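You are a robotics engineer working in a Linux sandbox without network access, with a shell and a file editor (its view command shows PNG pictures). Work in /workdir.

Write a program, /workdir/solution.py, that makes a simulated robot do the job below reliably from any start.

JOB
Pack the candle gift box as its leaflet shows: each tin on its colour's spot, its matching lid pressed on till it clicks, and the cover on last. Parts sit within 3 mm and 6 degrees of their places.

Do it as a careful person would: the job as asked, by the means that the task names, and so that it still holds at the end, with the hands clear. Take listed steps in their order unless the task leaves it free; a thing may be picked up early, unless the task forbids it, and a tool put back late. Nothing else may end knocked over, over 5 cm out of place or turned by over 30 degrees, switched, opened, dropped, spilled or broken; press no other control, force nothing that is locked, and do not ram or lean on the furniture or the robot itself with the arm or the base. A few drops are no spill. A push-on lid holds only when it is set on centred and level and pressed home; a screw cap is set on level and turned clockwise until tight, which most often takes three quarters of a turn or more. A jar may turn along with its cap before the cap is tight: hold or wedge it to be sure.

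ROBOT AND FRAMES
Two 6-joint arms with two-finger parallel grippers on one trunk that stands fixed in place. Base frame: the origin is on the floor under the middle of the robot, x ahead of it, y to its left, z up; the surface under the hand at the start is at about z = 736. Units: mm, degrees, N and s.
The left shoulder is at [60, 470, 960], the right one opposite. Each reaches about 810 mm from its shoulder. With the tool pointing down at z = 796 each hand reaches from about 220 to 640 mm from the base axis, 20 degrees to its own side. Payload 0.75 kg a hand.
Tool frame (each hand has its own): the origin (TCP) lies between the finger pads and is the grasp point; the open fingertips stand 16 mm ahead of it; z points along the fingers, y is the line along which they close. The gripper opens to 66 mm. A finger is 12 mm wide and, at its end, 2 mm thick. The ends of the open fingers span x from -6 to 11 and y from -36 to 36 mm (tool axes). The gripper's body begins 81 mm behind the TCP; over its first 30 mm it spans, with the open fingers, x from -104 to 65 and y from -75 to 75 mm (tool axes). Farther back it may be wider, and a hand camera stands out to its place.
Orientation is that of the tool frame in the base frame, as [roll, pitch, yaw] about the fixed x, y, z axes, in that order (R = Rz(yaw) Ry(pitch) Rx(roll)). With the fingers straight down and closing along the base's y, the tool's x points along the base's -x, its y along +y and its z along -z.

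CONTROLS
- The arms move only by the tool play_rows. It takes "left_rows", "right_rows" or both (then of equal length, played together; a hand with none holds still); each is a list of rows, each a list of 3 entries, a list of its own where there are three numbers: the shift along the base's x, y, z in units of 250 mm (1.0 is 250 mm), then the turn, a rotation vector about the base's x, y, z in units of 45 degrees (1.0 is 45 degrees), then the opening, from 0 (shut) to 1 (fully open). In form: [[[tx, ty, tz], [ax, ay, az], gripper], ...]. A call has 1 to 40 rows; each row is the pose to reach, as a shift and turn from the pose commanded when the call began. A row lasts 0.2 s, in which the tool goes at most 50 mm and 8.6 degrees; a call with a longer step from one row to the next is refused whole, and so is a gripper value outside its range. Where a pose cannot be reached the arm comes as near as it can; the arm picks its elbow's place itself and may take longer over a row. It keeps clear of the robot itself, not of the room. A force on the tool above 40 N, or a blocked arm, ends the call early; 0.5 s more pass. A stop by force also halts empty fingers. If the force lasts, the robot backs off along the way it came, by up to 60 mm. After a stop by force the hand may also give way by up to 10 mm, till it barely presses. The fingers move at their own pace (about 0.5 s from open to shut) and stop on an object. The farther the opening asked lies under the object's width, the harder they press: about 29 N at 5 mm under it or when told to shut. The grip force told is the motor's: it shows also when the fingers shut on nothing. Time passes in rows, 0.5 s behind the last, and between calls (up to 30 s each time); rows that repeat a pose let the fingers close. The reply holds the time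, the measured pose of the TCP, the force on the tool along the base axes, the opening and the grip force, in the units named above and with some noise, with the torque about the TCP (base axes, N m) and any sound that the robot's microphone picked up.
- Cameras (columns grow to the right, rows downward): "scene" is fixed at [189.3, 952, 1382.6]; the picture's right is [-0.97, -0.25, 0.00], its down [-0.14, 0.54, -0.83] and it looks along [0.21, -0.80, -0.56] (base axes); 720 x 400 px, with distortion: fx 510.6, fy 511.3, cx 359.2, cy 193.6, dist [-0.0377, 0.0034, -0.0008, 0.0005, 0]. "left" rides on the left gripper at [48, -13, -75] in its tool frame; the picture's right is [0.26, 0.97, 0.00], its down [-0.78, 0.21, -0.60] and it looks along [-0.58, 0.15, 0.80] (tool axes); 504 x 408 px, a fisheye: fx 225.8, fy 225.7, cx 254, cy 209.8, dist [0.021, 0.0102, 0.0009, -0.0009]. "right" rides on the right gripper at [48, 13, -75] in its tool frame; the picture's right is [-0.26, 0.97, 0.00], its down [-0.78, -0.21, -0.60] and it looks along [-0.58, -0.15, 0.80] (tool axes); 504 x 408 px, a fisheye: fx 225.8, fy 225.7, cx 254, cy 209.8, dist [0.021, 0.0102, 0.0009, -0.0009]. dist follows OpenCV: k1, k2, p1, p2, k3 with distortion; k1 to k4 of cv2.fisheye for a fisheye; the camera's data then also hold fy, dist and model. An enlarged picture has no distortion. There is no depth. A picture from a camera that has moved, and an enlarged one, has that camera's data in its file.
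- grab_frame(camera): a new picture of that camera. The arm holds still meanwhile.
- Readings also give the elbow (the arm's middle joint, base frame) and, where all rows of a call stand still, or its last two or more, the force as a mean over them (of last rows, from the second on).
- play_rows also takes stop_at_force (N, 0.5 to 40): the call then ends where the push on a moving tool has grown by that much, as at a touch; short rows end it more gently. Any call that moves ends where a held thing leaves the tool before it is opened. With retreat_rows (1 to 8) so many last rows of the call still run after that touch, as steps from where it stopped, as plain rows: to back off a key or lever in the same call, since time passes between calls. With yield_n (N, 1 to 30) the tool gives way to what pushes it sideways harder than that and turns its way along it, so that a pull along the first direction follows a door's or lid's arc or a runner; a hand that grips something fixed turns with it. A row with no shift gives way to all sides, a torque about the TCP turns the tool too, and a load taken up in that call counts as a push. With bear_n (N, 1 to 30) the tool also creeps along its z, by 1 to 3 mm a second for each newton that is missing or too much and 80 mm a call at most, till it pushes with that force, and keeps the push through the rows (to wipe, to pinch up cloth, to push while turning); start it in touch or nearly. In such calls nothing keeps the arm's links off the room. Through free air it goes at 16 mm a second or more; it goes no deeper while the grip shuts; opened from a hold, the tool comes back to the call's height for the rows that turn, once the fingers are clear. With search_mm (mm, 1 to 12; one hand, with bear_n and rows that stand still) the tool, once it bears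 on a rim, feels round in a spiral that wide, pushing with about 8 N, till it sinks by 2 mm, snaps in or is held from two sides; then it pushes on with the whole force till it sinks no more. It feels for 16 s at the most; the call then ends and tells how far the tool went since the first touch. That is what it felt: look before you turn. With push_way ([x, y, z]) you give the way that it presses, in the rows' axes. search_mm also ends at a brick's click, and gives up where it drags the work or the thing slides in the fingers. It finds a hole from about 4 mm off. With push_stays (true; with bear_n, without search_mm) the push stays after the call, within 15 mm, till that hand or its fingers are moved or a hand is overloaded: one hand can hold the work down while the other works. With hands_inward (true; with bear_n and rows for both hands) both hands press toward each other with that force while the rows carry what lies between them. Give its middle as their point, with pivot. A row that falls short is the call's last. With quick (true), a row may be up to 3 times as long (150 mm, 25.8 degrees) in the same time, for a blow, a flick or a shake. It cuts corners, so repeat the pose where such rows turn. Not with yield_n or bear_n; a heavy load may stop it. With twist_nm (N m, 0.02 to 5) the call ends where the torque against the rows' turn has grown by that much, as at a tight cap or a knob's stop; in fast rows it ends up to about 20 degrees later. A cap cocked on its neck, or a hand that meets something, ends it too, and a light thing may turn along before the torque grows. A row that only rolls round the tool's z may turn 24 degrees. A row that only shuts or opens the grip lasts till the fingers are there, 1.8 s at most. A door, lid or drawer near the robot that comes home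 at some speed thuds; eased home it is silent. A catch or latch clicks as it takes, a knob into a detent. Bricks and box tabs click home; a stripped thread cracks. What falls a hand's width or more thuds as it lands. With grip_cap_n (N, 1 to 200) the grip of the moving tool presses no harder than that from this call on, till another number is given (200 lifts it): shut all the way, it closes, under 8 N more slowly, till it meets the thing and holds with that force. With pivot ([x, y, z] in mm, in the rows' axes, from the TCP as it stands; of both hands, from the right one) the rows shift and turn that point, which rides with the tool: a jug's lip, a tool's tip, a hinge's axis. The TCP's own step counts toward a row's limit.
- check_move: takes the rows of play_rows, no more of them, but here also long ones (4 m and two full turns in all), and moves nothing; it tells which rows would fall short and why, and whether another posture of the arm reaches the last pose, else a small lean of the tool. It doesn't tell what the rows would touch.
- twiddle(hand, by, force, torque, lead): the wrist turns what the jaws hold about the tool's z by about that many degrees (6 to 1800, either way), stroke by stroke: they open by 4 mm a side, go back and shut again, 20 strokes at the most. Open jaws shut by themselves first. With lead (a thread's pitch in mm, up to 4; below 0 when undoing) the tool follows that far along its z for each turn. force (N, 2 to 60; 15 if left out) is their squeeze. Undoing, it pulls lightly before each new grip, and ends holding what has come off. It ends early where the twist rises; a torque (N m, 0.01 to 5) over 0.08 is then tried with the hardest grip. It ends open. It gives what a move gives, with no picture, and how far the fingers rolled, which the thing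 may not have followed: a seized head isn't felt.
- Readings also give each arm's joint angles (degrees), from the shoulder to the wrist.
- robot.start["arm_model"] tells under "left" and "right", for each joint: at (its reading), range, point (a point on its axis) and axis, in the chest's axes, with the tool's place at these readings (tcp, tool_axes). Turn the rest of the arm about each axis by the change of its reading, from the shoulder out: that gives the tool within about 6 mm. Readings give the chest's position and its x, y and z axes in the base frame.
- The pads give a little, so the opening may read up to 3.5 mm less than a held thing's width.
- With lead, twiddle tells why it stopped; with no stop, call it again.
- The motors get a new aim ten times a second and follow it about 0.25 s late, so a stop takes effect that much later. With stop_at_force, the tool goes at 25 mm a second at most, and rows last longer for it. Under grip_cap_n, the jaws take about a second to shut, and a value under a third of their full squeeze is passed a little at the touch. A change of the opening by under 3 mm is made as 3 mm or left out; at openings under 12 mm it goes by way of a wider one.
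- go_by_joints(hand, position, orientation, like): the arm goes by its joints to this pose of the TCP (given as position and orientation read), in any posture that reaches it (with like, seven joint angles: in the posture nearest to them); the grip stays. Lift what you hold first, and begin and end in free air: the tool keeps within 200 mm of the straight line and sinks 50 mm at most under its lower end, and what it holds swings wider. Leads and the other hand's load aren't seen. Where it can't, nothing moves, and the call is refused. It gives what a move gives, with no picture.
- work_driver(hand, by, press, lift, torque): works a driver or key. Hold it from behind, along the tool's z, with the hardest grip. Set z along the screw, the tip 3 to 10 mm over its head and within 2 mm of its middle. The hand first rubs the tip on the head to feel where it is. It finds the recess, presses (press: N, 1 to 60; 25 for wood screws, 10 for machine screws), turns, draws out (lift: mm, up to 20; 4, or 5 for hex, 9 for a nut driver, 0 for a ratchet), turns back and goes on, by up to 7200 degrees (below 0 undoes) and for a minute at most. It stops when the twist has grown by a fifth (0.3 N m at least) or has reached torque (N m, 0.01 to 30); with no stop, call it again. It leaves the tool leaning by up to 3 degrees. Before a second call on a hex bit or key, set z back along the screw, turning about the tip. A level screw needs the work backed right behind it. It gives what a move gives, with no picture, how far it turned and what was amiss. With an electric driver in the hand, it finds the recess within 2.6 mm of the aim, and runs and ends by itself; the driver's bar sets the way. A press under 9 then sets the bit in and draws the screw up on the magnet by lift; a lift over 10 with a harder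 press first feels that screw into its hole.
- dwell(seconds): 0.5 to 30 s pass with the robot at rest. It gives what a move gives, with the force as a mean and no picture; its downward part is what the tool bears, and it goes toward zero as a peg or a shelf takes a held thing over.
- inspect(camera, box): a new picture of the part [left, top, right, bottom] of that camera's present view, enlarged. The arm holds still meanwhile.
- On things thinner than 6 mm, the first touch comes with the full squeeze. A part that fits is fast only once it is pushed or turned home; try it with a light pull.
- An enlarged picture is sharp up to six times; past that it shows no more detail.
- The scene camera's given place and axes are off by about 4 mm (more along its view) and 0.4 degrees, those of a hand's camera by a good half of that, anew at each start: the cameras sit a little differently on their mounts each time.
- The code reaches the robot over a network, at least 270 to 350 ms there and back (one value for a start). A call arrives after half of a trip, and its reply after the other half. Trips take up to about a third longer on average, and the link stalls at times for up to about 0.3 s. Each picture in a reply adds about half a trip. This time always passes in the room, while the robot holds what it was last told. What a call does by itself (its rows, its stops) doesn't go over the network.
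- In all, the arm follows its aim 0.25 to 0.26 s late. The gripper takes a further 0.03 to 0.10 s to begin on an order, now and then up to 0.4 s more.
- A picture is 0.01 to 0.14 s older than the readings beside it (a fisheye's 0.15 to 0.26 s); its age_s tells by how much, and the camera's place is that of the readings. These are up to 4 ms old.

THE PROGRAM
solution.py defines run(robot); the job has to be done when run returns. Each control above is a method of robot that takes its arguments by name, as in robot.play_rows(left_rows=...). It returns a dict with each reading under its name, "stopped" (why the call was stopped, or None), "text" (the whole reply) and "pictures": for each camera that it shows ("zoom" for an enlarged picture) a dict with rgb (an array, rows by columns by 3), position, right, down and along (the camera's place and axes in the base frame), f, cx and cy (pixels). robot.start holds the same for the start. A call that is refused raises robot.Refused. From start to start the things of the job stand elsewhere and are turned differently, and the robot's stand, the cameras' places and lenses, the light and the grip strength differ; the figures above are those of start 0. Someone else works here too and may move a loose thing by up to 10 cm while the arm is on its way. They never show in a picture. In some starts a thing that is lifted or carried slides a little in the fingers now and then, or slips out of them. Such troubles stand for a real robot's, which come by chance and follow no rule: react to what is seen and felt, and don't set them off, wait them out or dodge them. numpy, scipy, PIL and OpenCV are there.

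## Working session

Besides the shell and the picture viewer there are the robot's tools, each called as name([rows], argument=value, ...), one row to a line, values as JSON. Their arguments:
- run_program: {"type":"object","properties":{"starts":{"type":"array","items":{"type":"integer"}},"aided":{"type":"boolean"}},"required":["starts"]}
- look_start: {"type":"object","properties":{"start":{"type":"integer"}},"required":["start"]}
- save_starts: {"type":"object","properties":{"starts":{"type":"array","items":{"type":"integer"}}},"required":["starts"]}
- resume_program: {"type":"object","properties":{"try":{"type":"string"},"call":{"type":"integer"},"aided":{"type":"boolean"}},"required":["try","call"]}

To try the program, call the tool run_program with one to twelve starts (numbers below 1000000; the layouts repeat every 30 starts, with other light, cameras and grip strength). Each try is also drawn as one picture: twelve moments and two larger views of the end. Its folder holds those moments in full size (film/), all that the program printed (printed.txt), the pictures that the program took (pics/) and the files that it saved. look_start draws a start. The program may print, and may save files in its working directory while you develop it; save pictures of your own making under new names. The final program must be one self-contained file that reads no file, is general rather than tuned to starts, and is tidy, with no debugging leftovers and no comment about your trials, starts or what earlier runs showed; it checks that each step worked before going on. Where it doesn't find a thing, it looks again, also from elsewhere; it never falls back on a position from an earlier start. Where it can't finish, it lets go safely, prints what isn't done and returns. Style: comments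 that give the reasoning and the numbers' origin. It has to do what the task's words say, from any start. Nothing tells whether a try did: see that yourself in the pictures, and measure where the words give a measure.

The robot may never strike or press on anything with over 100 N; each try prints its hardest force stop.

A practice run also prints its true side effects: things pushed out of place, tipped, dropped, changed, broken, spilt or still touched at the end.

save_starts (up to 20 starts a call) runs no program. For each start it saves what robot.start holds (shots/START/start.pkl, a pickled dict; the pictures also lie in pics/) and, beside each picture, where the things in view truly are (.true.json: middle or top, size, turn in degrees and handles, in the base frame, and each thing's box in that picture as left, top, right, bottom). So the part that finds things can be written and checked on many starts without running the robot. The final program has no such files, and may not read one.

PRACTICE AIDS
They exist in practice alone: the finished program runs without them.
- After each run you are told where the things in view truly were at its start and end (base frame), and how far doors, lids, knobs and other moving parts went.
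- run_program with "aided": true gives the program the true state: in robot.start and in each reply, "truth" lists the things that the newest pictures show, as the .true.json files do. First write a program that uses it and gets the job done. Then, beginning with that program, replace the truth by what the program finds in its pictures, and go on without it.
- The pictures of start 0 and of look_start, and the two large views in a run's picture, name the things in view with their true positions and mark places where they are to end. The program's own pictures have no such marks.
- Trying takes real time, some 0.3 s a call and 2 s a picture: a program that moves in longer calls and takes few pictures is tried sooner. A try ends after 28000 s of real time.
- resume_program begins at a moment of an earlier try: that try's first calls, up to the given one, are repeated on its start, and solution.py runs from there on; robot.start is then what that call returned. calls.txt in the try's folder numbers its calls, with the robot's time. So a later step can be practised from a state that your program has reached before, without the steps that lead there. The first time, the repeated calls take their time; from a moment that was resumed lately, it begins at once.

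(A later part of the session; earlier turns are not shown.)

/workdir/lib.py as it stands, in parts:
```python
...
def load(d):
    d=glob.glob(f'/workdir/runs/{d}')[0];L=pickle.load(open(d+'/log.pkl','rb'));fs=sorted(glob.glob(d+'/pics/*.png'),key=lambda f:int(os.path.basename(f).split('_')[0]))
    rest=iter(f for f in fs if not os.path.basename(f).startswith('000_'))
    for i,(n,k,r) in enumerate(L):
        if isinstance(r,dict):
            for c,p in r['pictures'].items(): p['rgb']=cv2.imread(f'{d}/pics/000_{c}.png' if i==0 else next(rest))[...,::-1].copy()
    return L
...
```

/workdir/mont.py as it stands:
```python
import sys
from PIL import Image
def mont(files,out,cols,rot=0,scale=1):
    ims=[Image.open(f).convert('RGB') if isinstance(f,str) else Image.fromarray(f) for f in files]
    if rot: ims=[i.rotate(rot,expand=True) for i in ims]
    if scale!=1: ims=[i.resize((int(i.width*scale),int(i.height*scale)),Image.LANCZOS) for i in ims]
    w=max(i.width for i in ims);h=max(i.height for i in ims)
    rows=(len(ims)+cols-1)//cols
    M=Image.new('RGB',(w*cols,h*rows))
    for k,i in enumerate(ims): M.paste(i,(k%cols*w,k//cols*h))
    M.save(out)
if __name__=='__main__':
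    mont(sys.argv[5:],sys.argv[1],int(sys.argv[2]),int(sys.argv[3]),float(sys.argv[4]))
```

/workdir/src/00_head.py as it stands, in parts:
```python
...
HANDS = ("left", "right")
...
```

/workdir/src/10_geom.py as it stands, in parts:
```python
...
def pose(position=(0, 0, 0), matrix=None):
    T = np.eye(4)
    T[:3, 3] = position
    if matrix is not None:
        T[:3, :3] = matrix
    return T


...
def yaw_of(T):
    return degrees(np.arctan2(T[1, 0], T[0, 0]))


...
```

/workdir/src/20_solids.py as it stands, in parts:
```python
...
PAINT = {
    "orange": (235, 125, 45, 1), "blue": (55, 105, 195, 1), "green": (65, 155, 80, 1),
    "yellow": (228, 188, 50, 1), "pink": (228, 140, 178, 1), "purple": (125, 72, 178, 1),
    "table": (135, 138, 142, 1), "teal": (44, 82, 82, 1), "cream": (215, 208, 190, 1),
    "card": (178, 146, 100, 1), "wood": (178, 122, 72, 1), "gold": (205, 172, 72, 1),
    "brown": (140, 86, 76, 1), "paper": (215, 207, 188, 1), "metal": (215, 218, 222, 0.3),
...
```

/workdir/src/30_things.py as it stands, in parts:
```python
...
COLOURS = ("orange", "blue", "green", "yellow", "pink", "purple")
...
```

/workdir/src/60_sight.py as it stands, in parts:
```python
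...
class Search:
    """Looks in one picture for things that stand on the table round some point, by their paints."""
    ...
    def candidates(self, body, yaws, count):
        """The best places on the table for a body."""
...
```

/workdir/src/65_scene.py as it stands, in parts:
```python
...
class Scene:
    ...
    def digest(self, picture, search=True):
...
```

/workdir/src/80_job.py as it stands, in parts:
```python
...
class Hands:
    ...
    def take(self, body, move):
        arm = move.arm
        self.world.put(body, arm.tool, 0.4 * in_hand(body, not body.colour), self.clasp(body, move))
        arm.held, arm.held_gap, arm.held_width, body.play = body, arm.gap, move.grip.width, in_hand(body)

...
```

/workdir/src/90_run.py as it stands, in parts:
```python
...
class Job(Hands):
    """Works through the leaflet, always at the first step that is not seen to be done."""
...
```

```bash
cd /workdir && cat lib.py; cat cal.py; cat src/40_world.py; cat devtail.py; cat build.py
```

```text
import os;os.environ['OPENBLAS_NUM_THREADS']='1'
import pickle,time,json,glob,sys
for f in sorted(glob.glob('/workdir/src/*.py')): exec(compile(open(f).read(),f,'exec'))
if 'run' not in globals(): run=None
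exec(compile(open('/workdir/devtail.py').read(),'/workdir/devtail.py','exec'));DEV['save']=False
cv2.setNumThreads(1)
from mont import mont
def load(d):
    d=glob.glob(f'/workdir/runs/{d}')[0];L=pickle.load(open(d+'/log.pkl','rb'));fs=sorted(glob.glob(d+'/pics/*.png'),key=lambda f:int(os.path.basename(f).split('_')[0]))
    rest=iter(f for f in fs if not os.path.basename(f).startswith('000_'))
    for i,(n,k,r) in enumerate(L):
        if isinstance(r,dict):
            for c,p in r['pictures'].items(): p['rgb']=cv2.imread(f'{d}/pics/000_{c}.png' if i==0 else next(rest))[...,::-1].copy()
    return L
class Replay:
    class Refused(Exception): pass
    def __init__(s,L): s.L=L;s.start=L[0][2];s.i=0
    def __getattr__(s,n):
        def f(**k):
            s.i+=1;assert s.L[s.i][0]==n,(s.i,n);return s.L[s.i][2]
        return f
"""cal.py RUN...: replay the survey, print the arms' parameters; then again with things pinned to the truth"""
from lib import *
import multiprocessing as mp
def params(J): return ' | '.join(f"{degrees(a.offsets).round(1)} {tw(twist_to(pose(a.shoulder),a.parent.local)).round(1)} {(a.lens.local[:3,3]-LENS_PLACE[h]).round(1)}" for h,a in J.arms.items())
def one(run):
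    DEV['save']=True;LOG.clear();DEV['truth']={};L=load(run);J=Job(Logged(Replay(L)));S=J.scene;keep={}
    c=S.calibrate
    def cal(): keep['a']=S.album;c()
    S.calibrate=cal;J.survey();tr=DEV['truth'];W=J.world
    def stat():
        E=np.array([b.pose[:2,3]-tr[b.name]['centre'][:2] for b in S.things if b.known and b.name in tr]);sn=W.snapshot();sh=[];sl=[]
        X=np.array([tr[b.name]['centre'][:2] for b in S.things if b.known and b.name in tr])@(1,1j);Y=X+E@(1,1j);X=X-X.mean();Y=Y-Y.mean();g=(X.conj()@Y)/(X.conj()@X);nm=[b.name for b in S.things if b.known and b.name in tr][np.abs(Y-g*X).argmax()]
        for p in keep['a']:
            W.cov=W.cov*1e-6;r=W.observe([p],(2,2));sh.append(sum(n*s for n,s in r.values())/sum(n for n,s in r.values()));sl.append(norm(twist_to(np.eye(4),p.arm.tool.local)/SLOP));W.restore(sn)
        return f"{np.median(E,0).round(1)} spread {norm(E-np.median(E,0),axis=1).max():.1f} rot {np.angle(g,1):.2f} sc {abs(g):.4f} res {np.abs(Y-g*X).max():.1f} {nm} share {np.mean(sh):.2f} min {min(sh):.2f} slop {np.sqrt(np.mean(np.square(sl))):.2f}"
    o=[run+' '+stat()]
    if V:
        o.append(params(J))
        for k in range(0):
            S.album=keep['a'];c();o.append('  again '+stat())
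    return re.sub(' +',' ','\n'.join(o))
V=sys.argv[1]=='v'
if __name__=='__main__':
    with mp.Pool(2) as P:
        for r in P.imap(one,[os.path.basename(d) for a in sys.argv[1+V:] for d in sorted(glob.glob('runs/'+a))]): print(r,flush=True)
# ---------------------------------------------------------------- the estimate

def spread(x, y, z, rx, ry, rz):
    """Standard deviations of a pose, in mm and degrees."""
    return np.r_[x, y, z, radians([rx, ry, rz])]


class Body:
    """A rigid thing whose pose, in its parent's frame, is being estimated."""

    def __init__(self, name, solids, parent, local):
        self.name, self.parent, self.local = name, parent, local
        self.known = True
        self.worth = 40             # edge points
        self.play = np.zeros(6)     # how it may shift on its parent, unnoticed
        self.astray = False         # not where it was last seen, and not yet found again
        self.upset = False          # moved by chance, so that it may lie any way
        self.shape(solids)

    def shape(self, solids):
        self.solids = solids
        if solids:
            self.corners = np.vstack([s.corners for s in solids])
            self.low, self.high = self.corners.min(0), self.corners.max(0)
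            self.middle = (self.low + self.high) / 2
            self.bounds = block(*zip(self.low, self.high), "blind")

    @property
    def pose(self):
        return self.local if self.parent is None else self.parent.pose @ self.local

    def lineage(self):
        return [self] + (self.parent.lineage() if self.parent else [])

    def sensitivity(self, points, pulls):
        """How far points move along pulls (both in base axes) for each unknown."""
        T = self.pose
        return np.c_[pulls @ T[:3, :3], np.cross(points - T[:3, 3], pulls) @ T[:3, :3]]

    def correct(self, change):
        self.local = self.local @ pose(change[:3], rot(change[3:]))


PROFILE_STEP = 0.8                                  # px
PROFILE = (np.arange(10) - 4.5) * PROFILE_STEP      # across an edge
WINDOW = np.exp(-0.5 * (PROFILE / 2.4) ** 2)
WINDOW /= WINDOW.sum()
BLUR = np.exp(-0.5 * ((PROFILE[:, None] - PROFILE) / 0.85) ** 2)
BLUR /= BLUR.sum(1, keepdims=True)
# Brightness and two colour differences. Colour weighs more: shadows keep it.
FEATURES = np.array([[1 / 3, 1 / 3, 1 / 3], [1.1, -1.1, 0], [0.55, 0.55, -1.1]], np.float32).T
# What the model of an arm leaves unexplained in any one picture: the residuals of its fit.
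SLOP = spread(0.35, 0.35, 0.35, 0.07, 0.07, 0.07)


def share_found(found, pulls):
    """The share of a body's edge points that were found.

    A long thing that has moved lengthwise still has its long edges in place, so the
    share may be little more than that of the edges across its worst direction.
    """
    ways, few = unit(pulls[:, :2]), 3 * np.eye(2)
    worst = eigvalsh(ways[found].T @ ways[found] + found.mean() * few, ways.T @ ways + few)[0]
    return min(found.mean(), 1.35 * worst)


class World:
    """One Kalman filter over the arms' errors and the poses of all things."""

    def __init__(self):
        self.cov = np.zeros((0, 0))
        self.nodes = []
        self.shifted = 0.0      # the sum of all corrections
        self.slop = SLOP
        self.table = self.add("table", [], None, flat(0, 0, TABLE_Z), spread(0, 0, 9, 0, 0, 0))

    def enrol(self, node, deviations):
        n = len(self.cov)
        self.cov = np.pad(self.cov, (0, len(deviations)))
        node.index = np.arange(n, len(self.cov))
        self.loosen(node, deviations)
        self.nodes.append(node)
        return node

    def add(self, name, solids, parent, local, deviations):
        return self.enrol(Body(name, solids, parent, local), deviations)

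    def loosen(self, node, deviations):
        self.cov[node.index, node.index] += np.square(deviations)

    def put(self, body, parent, deviations, local=None):
        """Start a body's estimate afresh, under a new parent."""
        body.local = inv(parent.pose) @ body.pose if local is None else local
        body.parent, body.known, body.astray, body.play = parent, True, False, deviations
        self.cov[body.index, :] = self.cov[:, body.index] = 0
        self.loosen(body, deviations)

    def snapshot(self):
        return self.cov.copy(), self.shifted, [dict(vars(node)) for node in self.nodes]

    def restore(self, snapshot):
        cov, self.shifted, states = snapshot
        self.cov = cov.copy()
        for node, fields in zip(self.nodes, states):
            vars(node).update(fields)

    def bodies(self):
        return [n for n in self.nodes if n.solids and all(each.known for each in n.lineage())]

    def cast(self, eye, rays, bodies=None):
        """Distance and paint of what each ray meets first."""
        depth = (self.table.local[2, 3] - eye[2]) / np.minimum(rays[:, 2], -1e-3)
        paint = np.tile(np.array(PAINT["table"], float), (len(rays), 1))
        for body in self.bodies() if bodies is None else bodies:
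            T = body.pose
            origin, ways = apply(inv(T), eye), rays @ T[:3, :3]
            near = np.flatnonzero(body.bounds.hit(origin, ways)[0] < depth)
            if not len(near):
                continue
            ways = ways[near]
            for solid in body.solids:
                t, normal = solid.hit(origin, ways)
                first = t < depth[near]
                met = near[first]
                depth[met], paint[met] = t[first], solid.paint
                # Upright faces are about 0.65 times as bright as level ones.
                paint[met, :3] *= (0.65 + 0.35 * np.maximum(normal[first] @ T[2, :3], 0))[:, None]
        return depth, paint

    def foretell(self, picture, camera):
        """The edge points that should show, each with the colours across it."""
        eye, to_camera = camera[:3, 3], inv(camera)
        bodies = self.bodies()
        points, ways, owner = [], [], []
        for i, body in enumerate(bodies):
            T = body.pose
            origin = apply(inv(T), eye)
            for solid in body.solids:
                p, w = solid.edges(origin)
                points.append(apply(T, p))
                ways.append(w @ T[:3, :3].T)
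                owner.append(np.full(len(p), i))
        points, ways, owner = np.vstack(points), np.vstack(ways), np.concatenate(owner)
        pixels = picture.project(apply(to_camera, points))
        keep = np.flatnonzero(picture.shows(pixels))
        distance = norm(points[keep] - eye, axis=1)
        keep = keep[self.cast(eye, unit(points[keep] - eye))[0] > distance - 0.4]
        along = picture.project(apply(to_camera, points[keep] + 0.1 * ways[keep])) - pixels[keep]
        across = unit(along)[:, ::-1] * (1, -1)
        # One point for each 4 px square and direction is all that a picture can tell apart.
        sector = np.arctan2(across[:, 1], across[:, 0]) % np.pi // (np.pi / 3)
        cell = np.c_[pixels[keep] // 4, sector] @ (1, 1000, 1000000)
        order = np.random.default_rng(0).permutation(len(keep))
        once = order[np.unique(cell[order], return_index=True)[1]]
        keep, across = keep[once], across[once]
        line = pixels[keep, None] + across[:, None] * PROFILE[:, None]
        paint = self.cast(eye, picture.rays(line).reshape(-1, 3) @ camera[:3, :3].T)[1]
        paint = paint.reshape(len(keep), len(PROFILE), 4)
        trust = paint[..., 3].min(1)
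        gain = np.c_[trust, np.ones((len(keep), 2))][:, None]
        look = paint[..., :3] @ FEATURES
        look /= (look[..., 0] @ WINDOW + 15)[:, None, None]
        half = len(PROFILE) // 2
        good = (trust > 0) & (norm(((look[:, half] - look[:, half - 1]) * gain[:, 0]), axis=1) > 0.2)
        keep = keep[good]
        return dict(number=keep, points=points[keep], pixels=pixels[keep], across=across[good],
                    look=BLUR @ look[good], gain=gain[good],
                    owners={b: owner[keep] == i for i, b in enumerate(bodies)
                            if (owner[keep] == i).any()})

    @staticmethod
    def match(picture, edges, reach):
        """For each edge point, its four best matches within reach: offsets (px), scores."""
        steps, width = int(reach / PROFILE_STEP) + 1, len(PROFILE)
        places = (np.arange(2 * steps + width) - steps - (width - 1) / 2) * PROFILE_STEP
        across = edges["across"][:, None]
        line = edges["pixels"][:, None] + across * places[:, None]
        along = across[..., ::-1] * (1, -1)
        seen = sum(picture.colours(line + along * s) for s in (-1, 0, 1)) / 3 @ FEATURES
        band = np.zeros((2 * steps + 1, len(places)), np.float32)
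        for i in range(len(band)):
            band[i, i:i + width] = WINDOW
        mean = band @ seen
        level = mean[..., 0] + 15
        power = (np.maximum(band @ seen ** 2 - mean ** 2, 0) * edges["gain"] ** 2).sum(2) / level ** 2
        tint = WINDOW @ edges["look"]
        shape = (edges["look"] - tint[:, None]) * edges["gain"]
        size = np.sqrt((shape ** 2).sum(2) @ WINDOW)[:, None]
        kernel = (shape * edges["gain"] * WINDOW[:, None]).astype(np.float32)
        product = sum(seen[:, i:i + len(band)] @ kernel[:, i, :, None] for i in range(width))[..., 0]
        likeness = np.maximum(product, 0) / level / size / np.sqrt(power + (0.22 * size) ** 2)
        off_colour = norm(mean[..., 1:] / level[..., None] - tint[:, None, 1:], axis=2)
        allowed = 0.16 + 0.3 * norm(tint[:, 1:], axis=1, keepdims=True)
        score = likeness ** 4 * np.exp(-0.5 * (off_colour / allowed) ** 2)
        score *= picture.shows(line[:, width // 2:width // 2 + len(band)])
        # The edge lies where the plain correlation peaks; a parabola gives the fraction.
        a, b, c = product[:, :-2], product[:, 1:-1], product[:, 2:]
        score = score[:, 1:-1] * ((b > a) & (b >= c))
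        offset = np.arange(1 - steps, steps) + np.clip(
            0.5 * (c - a) / np.maximum(2 * b - a - c, 1e-9), -0.5, 0.5)
        best = np.argsort(-score, 1)[:, :4]
        return (np.take_along_axis(offset, best, 1) * PROFILE_STEP,
                np.take_along_axis(score, best, 1))

    def jacobian(self, picture, lens, edges):
        """Pixels that each edge point moves across its edge, for each unknown."""
        camera, points = lens.pose, edges["points"]
        local = apply(inv(camera), points)
        pulls = np.stack([((picture.project(local + 0.01 * e) - edges["pixels"])
                           * edges["across"]).sum(1) / 0.01 for e in np.eye(3)], 1)
        pulls = edges["pulls"] = pulls @ camera[:3, :3].T
        J = np.zeros((len(points), len(self.cov)))
        for body, own in edges["owners"].items():
            for node in body.lineage():
                J[np.ix_(own, node.index)] += node.sensitivity(points[own], pulls[own])
        for node in lens.lineage():
            J[:, node.index] -= node.sensitivity(points, pulls)
        return J

    def shift(self, change):
        self.shifted = self.shifted + change
        for node in self.nodes:
            node.correct(change[node.index])

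    def linearise(self, picture, slop, root, widest):
        """A picture's edges, their matches, and how the whitened unknowns move them."""
        arm = picture.arm
        for each, q in picture.postures.items():
            each.q = q
        arm.tool.local = twisted(np.eye(4), slop * self.slop)
        edges = self.foretell(picture, arm.lens.pose)
        J = self.jacobian(picture, arm.lens, edges)
        edges["J"] = np.c_[J @ root, J[:, arm.tool.index] * self.slop]
        # An edge may miss by 0.8 px, and by the 0.4 mm that the models may be wrong.
        edges["slack"] = 0.8 + 0.4 * picture.focal[0] / norm(edges["points"] - arm.lens.pose[:3, 3], axis=1)
        edges["widths"] = np.clip(1.2 * norm(edges["J"], axis=1), 1.0, widest)
        edges["offsets"], edges["scores"] = self.match(picture, edges, 2 * edges["widths"].max(initial=1) + 2)
        # Points of one body share their errors, so a body counts for so many at most.
        edges["share"] = np.ones(len(J))
        for body, own in edges["owners"].items():
            edges["share"][own] = min(1.0, body.worth / own.sum())
        return edges

    def observe(self, pictures, rounds=(14, 4, 2, 2), start=None):
        """Fit the estimate to pictures, matching edges within so many px in each round.

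        start is how far the unknowns already are from the mean that goes with the
        covariance. Gives (points foretold, share found) for each body in the last picture.
        """
        values, vectors = np.linalg.eigh(self.cov)
        root = (vectors * np.sqrt(np.maximum(values, 0)))[:, values > 1e-11]
        n = root.shape[1]
        state = np.zeros(n + 6 * len(pictures))
        if start is not None:
            state[:n] = np.linalg.pinv(root) @ start
        for widest in rounds:
            views = [self.linearise(picture, slop, root, widest)
                     for picture, slop in zip(pictures, state[n:].reshape(-1, 6))]
            J = np.c_[np.vstack([v["J"][:, :n] for v in views]), block_diag(*(v["J"][:, n:] for v in views))]
            offsets, scores, widths, share, slack = (np.concatenate([v[key] for v in views])
                                                     for key in ("offsets", "scores", "widths", "share", "slack"))
            step, information = np.zeros_like(state), np.eye(len(state))
            # Matches are weighed by their nearness, ever more narrowly.
            while (widths > 0.4).any():
                miss = offsets - (J @ step)[:, None]
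                vote = scores * np.exp(-0.5 * (miss / np.maximum(widths, 0.6 * slack)[:, None]) ** 2)
                total = vote.sum(1) + 1e-12
                weight = share * total / (total + 0.25) / np.maximum(0.42 * slack, 0.6 * widths) ** 2
                information = np.eye(len(state)) + J.T @ (J * weight[:, None])
                step = np.linalg.solve(information,
                                       J.T @ (weight * (vote * offsets).sum(1) / total) - state)
                widths = widths * 0.8
            state += step
            self.shift(root @ step[:n])
            if (np.abs(J @ step) < 2.5).all():
                break
        pictures[-1].arm.tool.local = twisted(np.eye(4), state[-6:] * self.slop)
        self.cov = root @ inv(information)[:n, :n] @ root.T
        miss = offsets - (J @ step)[:, None]
        found = ((np.abs(miss) < slack[:, None]) & (scores > 0.2)).any(1)[-len(views[-1]["J"]):]
        self.last = (views[-1], offsets[-len(found):], scores[-len(found):], miss[-len(found):], found)  # DEV
        return {b: (int(own.sum()), share_found(found[own], views[-1]["pulls"][own]))
                for b, own in views[-1]["owners"].items()}
import re,pickle,time,traceback
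np.set_printoptions(suppress=True,precision=2,linewidth=200,legacy="1.25")
LOG=[];DEV={'t':0,'truth':{},'n':0,'save':True,'out':[]}
def note(*a):
    DEV['out'].append(f"[{len(LOG)-1} {DEV['t']:.0f}s] "+' '.join(f'{x:.2f}' if isinstance(x,float) else re.sub(r'(\.\d\d)\d+',r'\1',re.sub(r' +',' ',str(x))) for x in a))
    if not DEV['save']: print(DEV['out'][-1])
def tw(t): return np.r_[t[:3],degrees(t[3:])]
def tname(n): return {'teal gift box':'box','teal box cover':'cover','long matchbox':'matchbox'}.get(n) or n.replace('candle ','').replace('tin lid','lid')
class Logged:
    def __init__(s,robot):
        s.r=robot;s.start=robot.start;s.Refused=robot.Refused;LOG.append(('start',{},robot.start));s.see(robot.start)
    def see(s,r):
        DEV['t']=r.get('t',DEV['t'])
        for t in r.get('truth') or []: DEV['truth'][tname(t['name'])]=t
    def __getattr__(s,n):
        def f(**k):
            try: r=getattr(s.r,n)(**k)
            except s.Refused as e:
                LOG.append((n,k,str(e)));note('REFUSED',e);raise
            LOG.append((n,k,r));s.see(r)
            if n not in('grab_frame','inspect','check_move'):
                x=[l for l in r['text'].split('\n') if not l.startswith(('t:','left_','right_','chest','left joints','right joints','stops so far','stopped'))]
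                if x: note('TEXT',x)
            return r
        return f
def overlay(pic,W,sc=2):
    im=cv2.resize(pic.rgb.astype(np.uint8),None,fx=sc,fy=sc,interpolation=cv2.INTER_CUBIC)
    if hasattr(W,'last'):
        e,off,s,miss,found=W.last
        for p,f in zip(e['pixels']+e['across']*(off-miss)[:,:1],found): cv2.circle(im,tuple(((p+.5)*sc-.5).round().astype(int)),1,(0,255,0) if f else(255,0,0),-1)
    return im
_digest=Scene.digest
def digest(S,pic,search=True):
    arm=pic.arm;t0=time.time();L=arm.tool.pose;_digest(S,pic,search);tr=DEV['truth'];DEV['S']=S
    im=overlay(pic,S.world);DEV.setdefault('ov',{})[len(LOG)-1]=cv2.imencode('.jpg',im[...,::-1])[1]
    er={b.name:apply(b.pose,b.middle*(0,0,1))[:2]-tr[b.name]['centre'][:2] for b in S.things if b.known and b.name in tr and S.seen(b)}
    x=''
    if er and 'box' in tr:
        E=np.array(list(er.values()));x=f"err {np.median(E,0).round(1)} spread {norm(E-np.median(E,0),axis=1).max():.1f} dz {S.table.local[2,3]-tr['box']['foot_top_z'][0]:.1f}"
    note('  look',arm.hand,f'{time.time()-t0:.1f}s jump',tw(twist_to(L,arm.tool.pose)).round(1),x,'missed',[(b.name,S.report[b][0],round(S.report[b][1],2).item()) for b in S.things if S.missed(b)],*(['unknown',u] if (u:=[b.name for b in S.things if not b.known]) else []))
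    return pic
Scene.digest=digest
def verdict():
    """worst true offsets of the parts in the box frame, each from the last picture that showed it with the box"""
    rel={}
    for n,k,r in LOG:
        tr=isinstance(r,dict) and r.get('pictures') and r.get('truth') or []
        b=[t for t in tr if t['name']=='teal gift box']
        if not b: continue
        b=b[0];B=flat(*b['centre'][:2],b['foot_top_z'][0],b['yaw'])
        for t in tr:
            n=tname(t['name']);p=apply(inv(B),t['centre']);c=n.split()[0]
            w=(*SPOTS[c],24 if 'tin' in n else 40) if c in SPOTS and n.split()[-1] in('tin','lid') else {'matchbox':(91,0,24),'cover':(0,0,44),'long divider':(-13.5,0,17)}.get(n)
            if n=='short divider' and norm(p[:2])<70: n+=str(int(p[0]>-13));w=(CROSSINGS[p[0]<-13 and 1 or 0],0,17)
            if w and n!=DEV.get('skip'): rel[n]=(round(norm(p-w),1),t['tilt'])
    if rel: print('TRUE',len(rel),sorted(rel.items(),key=lambda x:-x[1][0])[:3],'tilt',max(v[1] for v in rel.values()))
    o='\n'.join(DEV['out']);print({k:o.count('] '+k) for k in('BLOCKED','CENTRE','FIND','REFIT','DRAW')})
_run=run
def run(robot):
    try: _run(Logged(robot))
    except Exception: note(traceback.format_exc());print(traceback.format_exc()[-200:])
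    finally:
        try: verdict()
        except Exception: print(traceback.format_exc()[-200:])
        if DEV['save']:
            open('notes.txt','w').write('\n'.join(DEV['out'])+'\n');pickle.dump(DEV.get('ov'),open('ov.pkl','wb'))
            for n,k,r in LOG:
                if isinstance(r,dict):
                    for p in r.get('pictures',{}).values(): p['rgb']=None
            pickle.dump(LOG,open('log.pkl','wb'))
"""python build.py [final | extra dev files...]"""
import sys,glob,re
final=sys.argv[1:]==['final']
t='\n\n\n'.join(open(f).read().strip('\n') for f in sorted(glob.glob('/workdir/src/*.py')))+'\n'
if final: t=''.join(l for l in t.splitlines(True) if '# DEV' not in l)
else: t+=''.join('\n\n'+open(f).read() for f in sys.argv[1:]+['/workdir/devtail.py'])
open('/workdir/solution.py','w').write(t)
```

```bash
cd /workdir && cat > bx.py <<'E'
"""bx.py START...: why the first picture does or does not give the box"""
from lib import *
class R:
    class Refused(Exception): pass
    def __init__(s,st): s.start=st
for s in sys.argv[1:]:
    st=pickle.load(open(f'shots/{s}/start.pkl','rb'));J=Job(R(st));S=J.scene
    arm=J.arms['left'];pic=S.take(arm,st['pictures']['left']);pic.camera=arm.lens.pose
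    se=Search(S.world,pic,arm.lens.pose[:3,3])
    print('cand',[ (T[:2,3],yaw_of(T)) for T in se.candidates(S.box,np.arange(-180,180,4.)-90,2)])
    ims=[pic.rgb.clip(0,255).astype(np.uint8)]
    m=np.zeros_like(ims[0])
    for n in ('teal',)+COLOURS: m[se.votes[n]>0]=np.array(PAINT[n][:3]) if n!='teal' else (0,200,200)
    cv2.imwrite('tmp/m.png',cv2.resize(np.hstack([ims[0][100:330,100:400],m[100:330,100:400]]),None,fx=2.5,fy=2.5,interpolation=0)[...,::-1])
    S.digest(pic)
    print(S.report)
E
python bx.py 218367; grep -n "class Picture" -A62 src/*.py | cut -d- -f3- | head -90; grep -n "^PAINT" -A14 src/20_solids.py
```

```text
cand []
[-1 0s] FOUND [('matchbox', (40, 0.75))]
[-1 0s] FOUND [('orange lid', (37, 1.0)), ('green lid', (29, 1.0)), ('yellow lid', (35, 0.74)), ('purple lid', (35, 1.0))]
[-1 0s]  look left 1.1s jump [ 1.9 -1.2 -2.1 0.4 0.6 -0.2]  missed [] unknown ['box', 'cover', 'leaflet', 'rack', 'blue lid', 'pink lid', 'orange tin', 'blue tin', 'green tin', 'yellow tin', 'pink tin', 'purple tin']
{<lib.Body object at 0x7f60b08e8510>: (22, 0.9090909090909091), <lib.Body object at 0x7f60b0764cb0>: (25, 0.13267280095463344), <lib.Body object at 0x7f60b094c500>: (1, 0.0), <lib.Body object at 0x7f60b08e1470>: (42, 0.6904761904761905), <lib.Body object at 0x7f60b08e1710>: (37, 1.0), <lib.Body object at 0x7f60b08e18d0>: (29, 1.0), <lib.Body object at 0x7f60b08e19b0>: (35, 0.7428571428571429), <lib.Body object at 0x7f60b08e1b70>: (35, 1.0)}
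src/10_geom.py:71:class Picture:
    """A hand camera's picture, fisheye or enlarged."""

    def __init__(self, arm, data):
        self.arm = arm
        self.postures = {}      # the joint angles of both arms at the time
        self.rgb = np.asarray(data["rgb"], np.float32)
        self.focal = np.array([data["f"], data.get("fy", data["f"])], float)
        self.centre = np.array([data["cx"], data["cy"]], float)
        self.k = data["dist"] if data.get("model") == "fisheye" else None
        axes = np.c_[data["right"], data["down"], data["along"]]
        self.read = pose(data["position"], squared_up(axes))

    def _stretch(self, angle):
        a, k = angle * angle, self.k
        return 1 + a * (k[0] + a * (k[1] + a * (k[2] + a * k[3])))

    def project(self, points):
        """Pixels of points given in the camera's frame."""
        side = norm(points[..., :2], axis=-1) + 1e-9
        # Beyond 1.45 rad nothing is in view, and the lens formula folds back.
        angle = np.minimum(np.arctan2(side, points[..., 2]), 1.45)
        radius = np.tan(angle) if self.k is None else angle * self._stretch(angle)
        return self.centre + self.focal * points[..., :2] * (radius / side)[..., None]

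    def rays(self, pixels):
        xy = (pixels - self.centre) / self.focal
        radius = norm(xy, axis=-1, keepdims=True) + 1e-9
        angle = np.arctan(radius)
        if self.k is not None:
            for _ in range(6):
                angle = np.minimum(radius / self._stretch(angle), 1.6)
        return np.concatenate([xy * np.sin(angle) / radius, np.cos(angle)], -1)

    def shows(self, pixels):
        """Whether pixels lie in the frame and in the fisheye's lit circle."""
        size = np.array(self.rgb.shape[1::-1])
        inside = ((pixels > 2) & (pixels < size - 3)).all(-1)
        if self.k is not None:
            inside &= norm(pixels - size / 2, axis=-1) < size[0] / 2 - 10
        return inside

    def colours(self, pixels):
        """Colours at a two-dimensional array of pixels."""
        if not pixels.size:
            return np.zeros((*pixels.shape[:2], 3), np.float32)
        return cv2.remap(self.rgb, pixels.astype(np.float32), None, cv2.INTER_LINEAR,
                         borderMode=cv2.BORDER_REPLICATE)


7:PAINT = {
8-    "orange": (235, 125, 45, 1), "blue": (55, 105, 195, 1), "green": (65, 155, 80, 1),
9-    "yellow": (228, 188, 50, 1), "pink": (228, 140, 178, 1), "purple": (125, 72, 178, 1),
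10-    "table": (135, 138, 142, 1), "teal": (44, 82, 82, 1), "cream": (215, 208, 190, 1),
11-    "card": (178, 146, 100, 1), "wood": (178, 122, 72, 1), "gold": (205, 172, 72, 1),
12-    "brown": (140, 86, 76, 1), "paper": (215, 207, 188, 1), "metal": (215, 218, 222, 0.3),
13-    "finger": (48, 46, 45, 1), "groove": (95, 62, 36, 1), "sheet": (250, 248, 244, 1),
14-    "shade": (42, 44, 42, 1), "blind": (0, 0, 0, 0),
15-}
16-EDGE_STEP = 2.5  # mm between the points tried along an edge
17-
18-
19-class Hull:
20-    """The convex hull of some corners."""
21-
```

View /workdir/tmp/m.png

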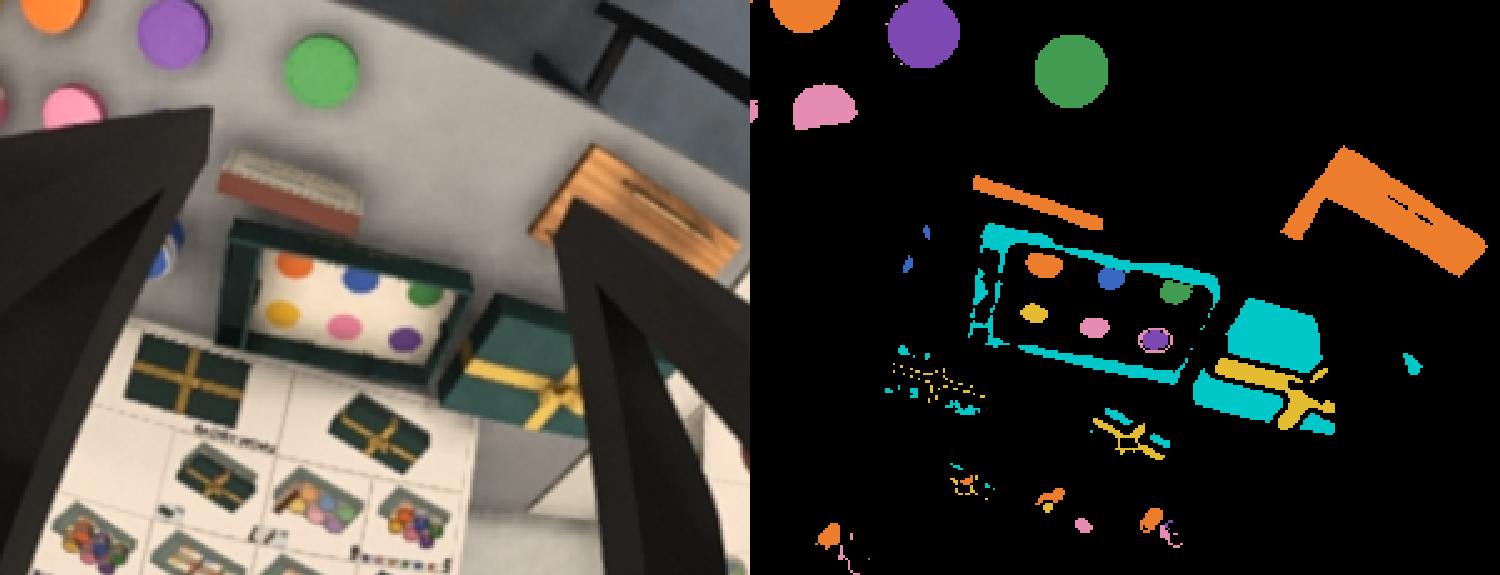

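```bash
cd /workdir && cat > wb.py <<'E'
"""wb.py: colour casts of the saved starts"""
from lib import *
def cast(rgb):
    p=np.float32(cv2.GaussianBlur(rgb,(0,0),1.5))[::3,::3].reshape(-1,3)
    ok=(p.min(1)>70)&(p.max(1)<235)&(np.ptp(p,axis=1)<0.22*p.max(1))
    l=np.log(p[ok]);return np.median(l-l.mean(1,keepdims=True),0),ok.mean(),np.median(p[ok])
out={}
for d in sorted(os.listdir('shots'),key=lambda x:int(x) if x.isdigit() else 0):
    f=f'shots/{d}/start.pkl'
    if not os.path.exists(f): continue
    st=pickle.load(open(f,'rb'));row=[]
    for h in HANDS:
        rgb=st['pictures'][h]['rgb'];c,n,v=cast(rgb)
        fi=np.float32(rgb[300:380,30:120] if h=='left' else rgb[300:380,385:475]).reshape(-1,3);fi=fi[(fi.max(1)<70)&(fi.min(1)>12)].mean(0);l=np.log(fi);
        row+=[c[0]-c[1],c[2]-c[1],n,v,l[0]-l[1],l[2]-l[1],fi[1]]
    out[d]=row
A=np.array(list(out.values()));np.set_printoptions(precision=3)
print(np.percentile(A,[0,2,16,50,84,98,100],axis=0));print(np.array(out['218367']))
print(np.corrcoef(A[:,[0,1,4,5,7,8,11,12]].T))
st=pickle.load(open('shots/218367/start.pkl','rb'));rgb=st['pictures']['left']['rgb']
for y,x in((200,240),(205,270),(243,235),(215,192),(245,162),(232,305)): p=np.float32(rgb[y-1:y+2,x-1:x+2]).mean((0,1));print(p,cv2.cvtColor(p[None,None]/255,cv2.COLOR_RGB2HSV)[0,0])
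for f in sorted(glob.glob('runs/055_start218367/pics/*left.png')): print(f[-12:],*cast(cv2.imread(f)[...,::-1]))
E
python wb.py; cat runs/055_start218367/pics/006_left.json
```

```text
[[ -0.144  -0.078   0.131 100.     -0.205  -0.131  20.442  -0.142  -0.109   0.121 124.     -0.168  -0.186  22.955]
 [ -0.089  -0.065   0.177 116.8    -0.103  -0.104  23.664  -0.098  -0.059   0.257 129.     -0.102  -0.105  25.099]
 [ -0.055  -0.036   0.318 143.     -0.059  -0.064  27.37   -0.053  -0.031   0.296 140.8    -0.048  -0.072  28.534]
 [ -0.027  -0.013   0.393 154.     -0.02   -0.03   31.29   -0.027  -0.011   0.336 149.     -0.011  -0.043  31.81 ]
 [ -0.002   0.011   0.446 162.      0.016   0.004  34.286  -0.007   0.011   0.379 156.2     0.018  -0.017  35.848]
 [  0.048   0.044   0.469 170.      0.082   0.037  39.674   0.026   0.046   0.419 164.      0.062   0.022  41.013]
 [  0.083   0.086   0.484 183.      0.137   0.086  42.785   0.09    0.092   0.433 171.      0.136   0.083  46.71 ]]
[  0.054  -0.073   0.355 153.      0.085  -0.112  32.032  -0.02   -0.014   0.333 162.     -0.006  -0.049  32.237]
[[ 1.    -0.715  0.919 -0.675  0.092 -0.086  0.101 -0.105]
 [-0.715  1.    -0.564  0.807 -0.161  0.267 -0.159  0.259]
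 [ 0.919 -0.564  1.    -0.754  0.093 -0.087  0.102 -0.109]
 [-0.675  0.807 -0.754  1.    -0.166  0.265 -0.16   0.258]
 [ 0.092 -0.161  0.093 -0.166  1.    -0.747  0.98  -0.784]
 [-0.086  0.267 -0.087  0.265 -0.747  1.    -0.708  0.953]
 [ 0.101 -0.159  0.102 -0.16   0.98  -0.708  1.    -0.781]
 [-0.105  0.259 -0.109  0.258 -0.784  0.953 -0.781  1.   ]]
[27.889 34.444 29.778] [137.288   0.19    0.135]
[38.222 44.667 40.889] [144.827   0.144   0.175]
[28.333 39.889 36.444] [162.115   0.29    0.156]
[30.333 39.444 36.667] [161.707   0.231   0.155]
[59.889 56.333 36.778] [50.769  0.386  0.235]
[59.444 83.333 76.667] [163.256   0.287   0.327]
000_left.png [ 0.06   0.006 -0.067] 0.3545168067226891 153.0
006_left.png [ 0.061  0.008 -0.072] 0.37819502801120447 164.0
011_left.png [ 0.058  0.005 -0.062] 0.42817752100840334 144.0
016_left.png [ 0.063  0.007 -0.075] 0.36248249299719887 156.0
022_left.png [-0.026  0.002  0.028] 0.4567577030812325 133.0
028_left.png [ 0.057  0.005 -0.06 ] 0.3091736694677871 126.0
{"position": [246.1, 458.4, 1112.3], "right": [-0.2323, 0.9726, 0.0106], "down": [0.7698, 0.1772, 0.6131], "along": [0.5944, 0.1506, -0.7899], "f": 225.8, "cx": 254.0, "cy": 209.8, "fy": 225.7, "dist": [0.021, 0.0102, 0.0009, -0.0009], "model": "fisheye", "age_s": 0.177}
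```

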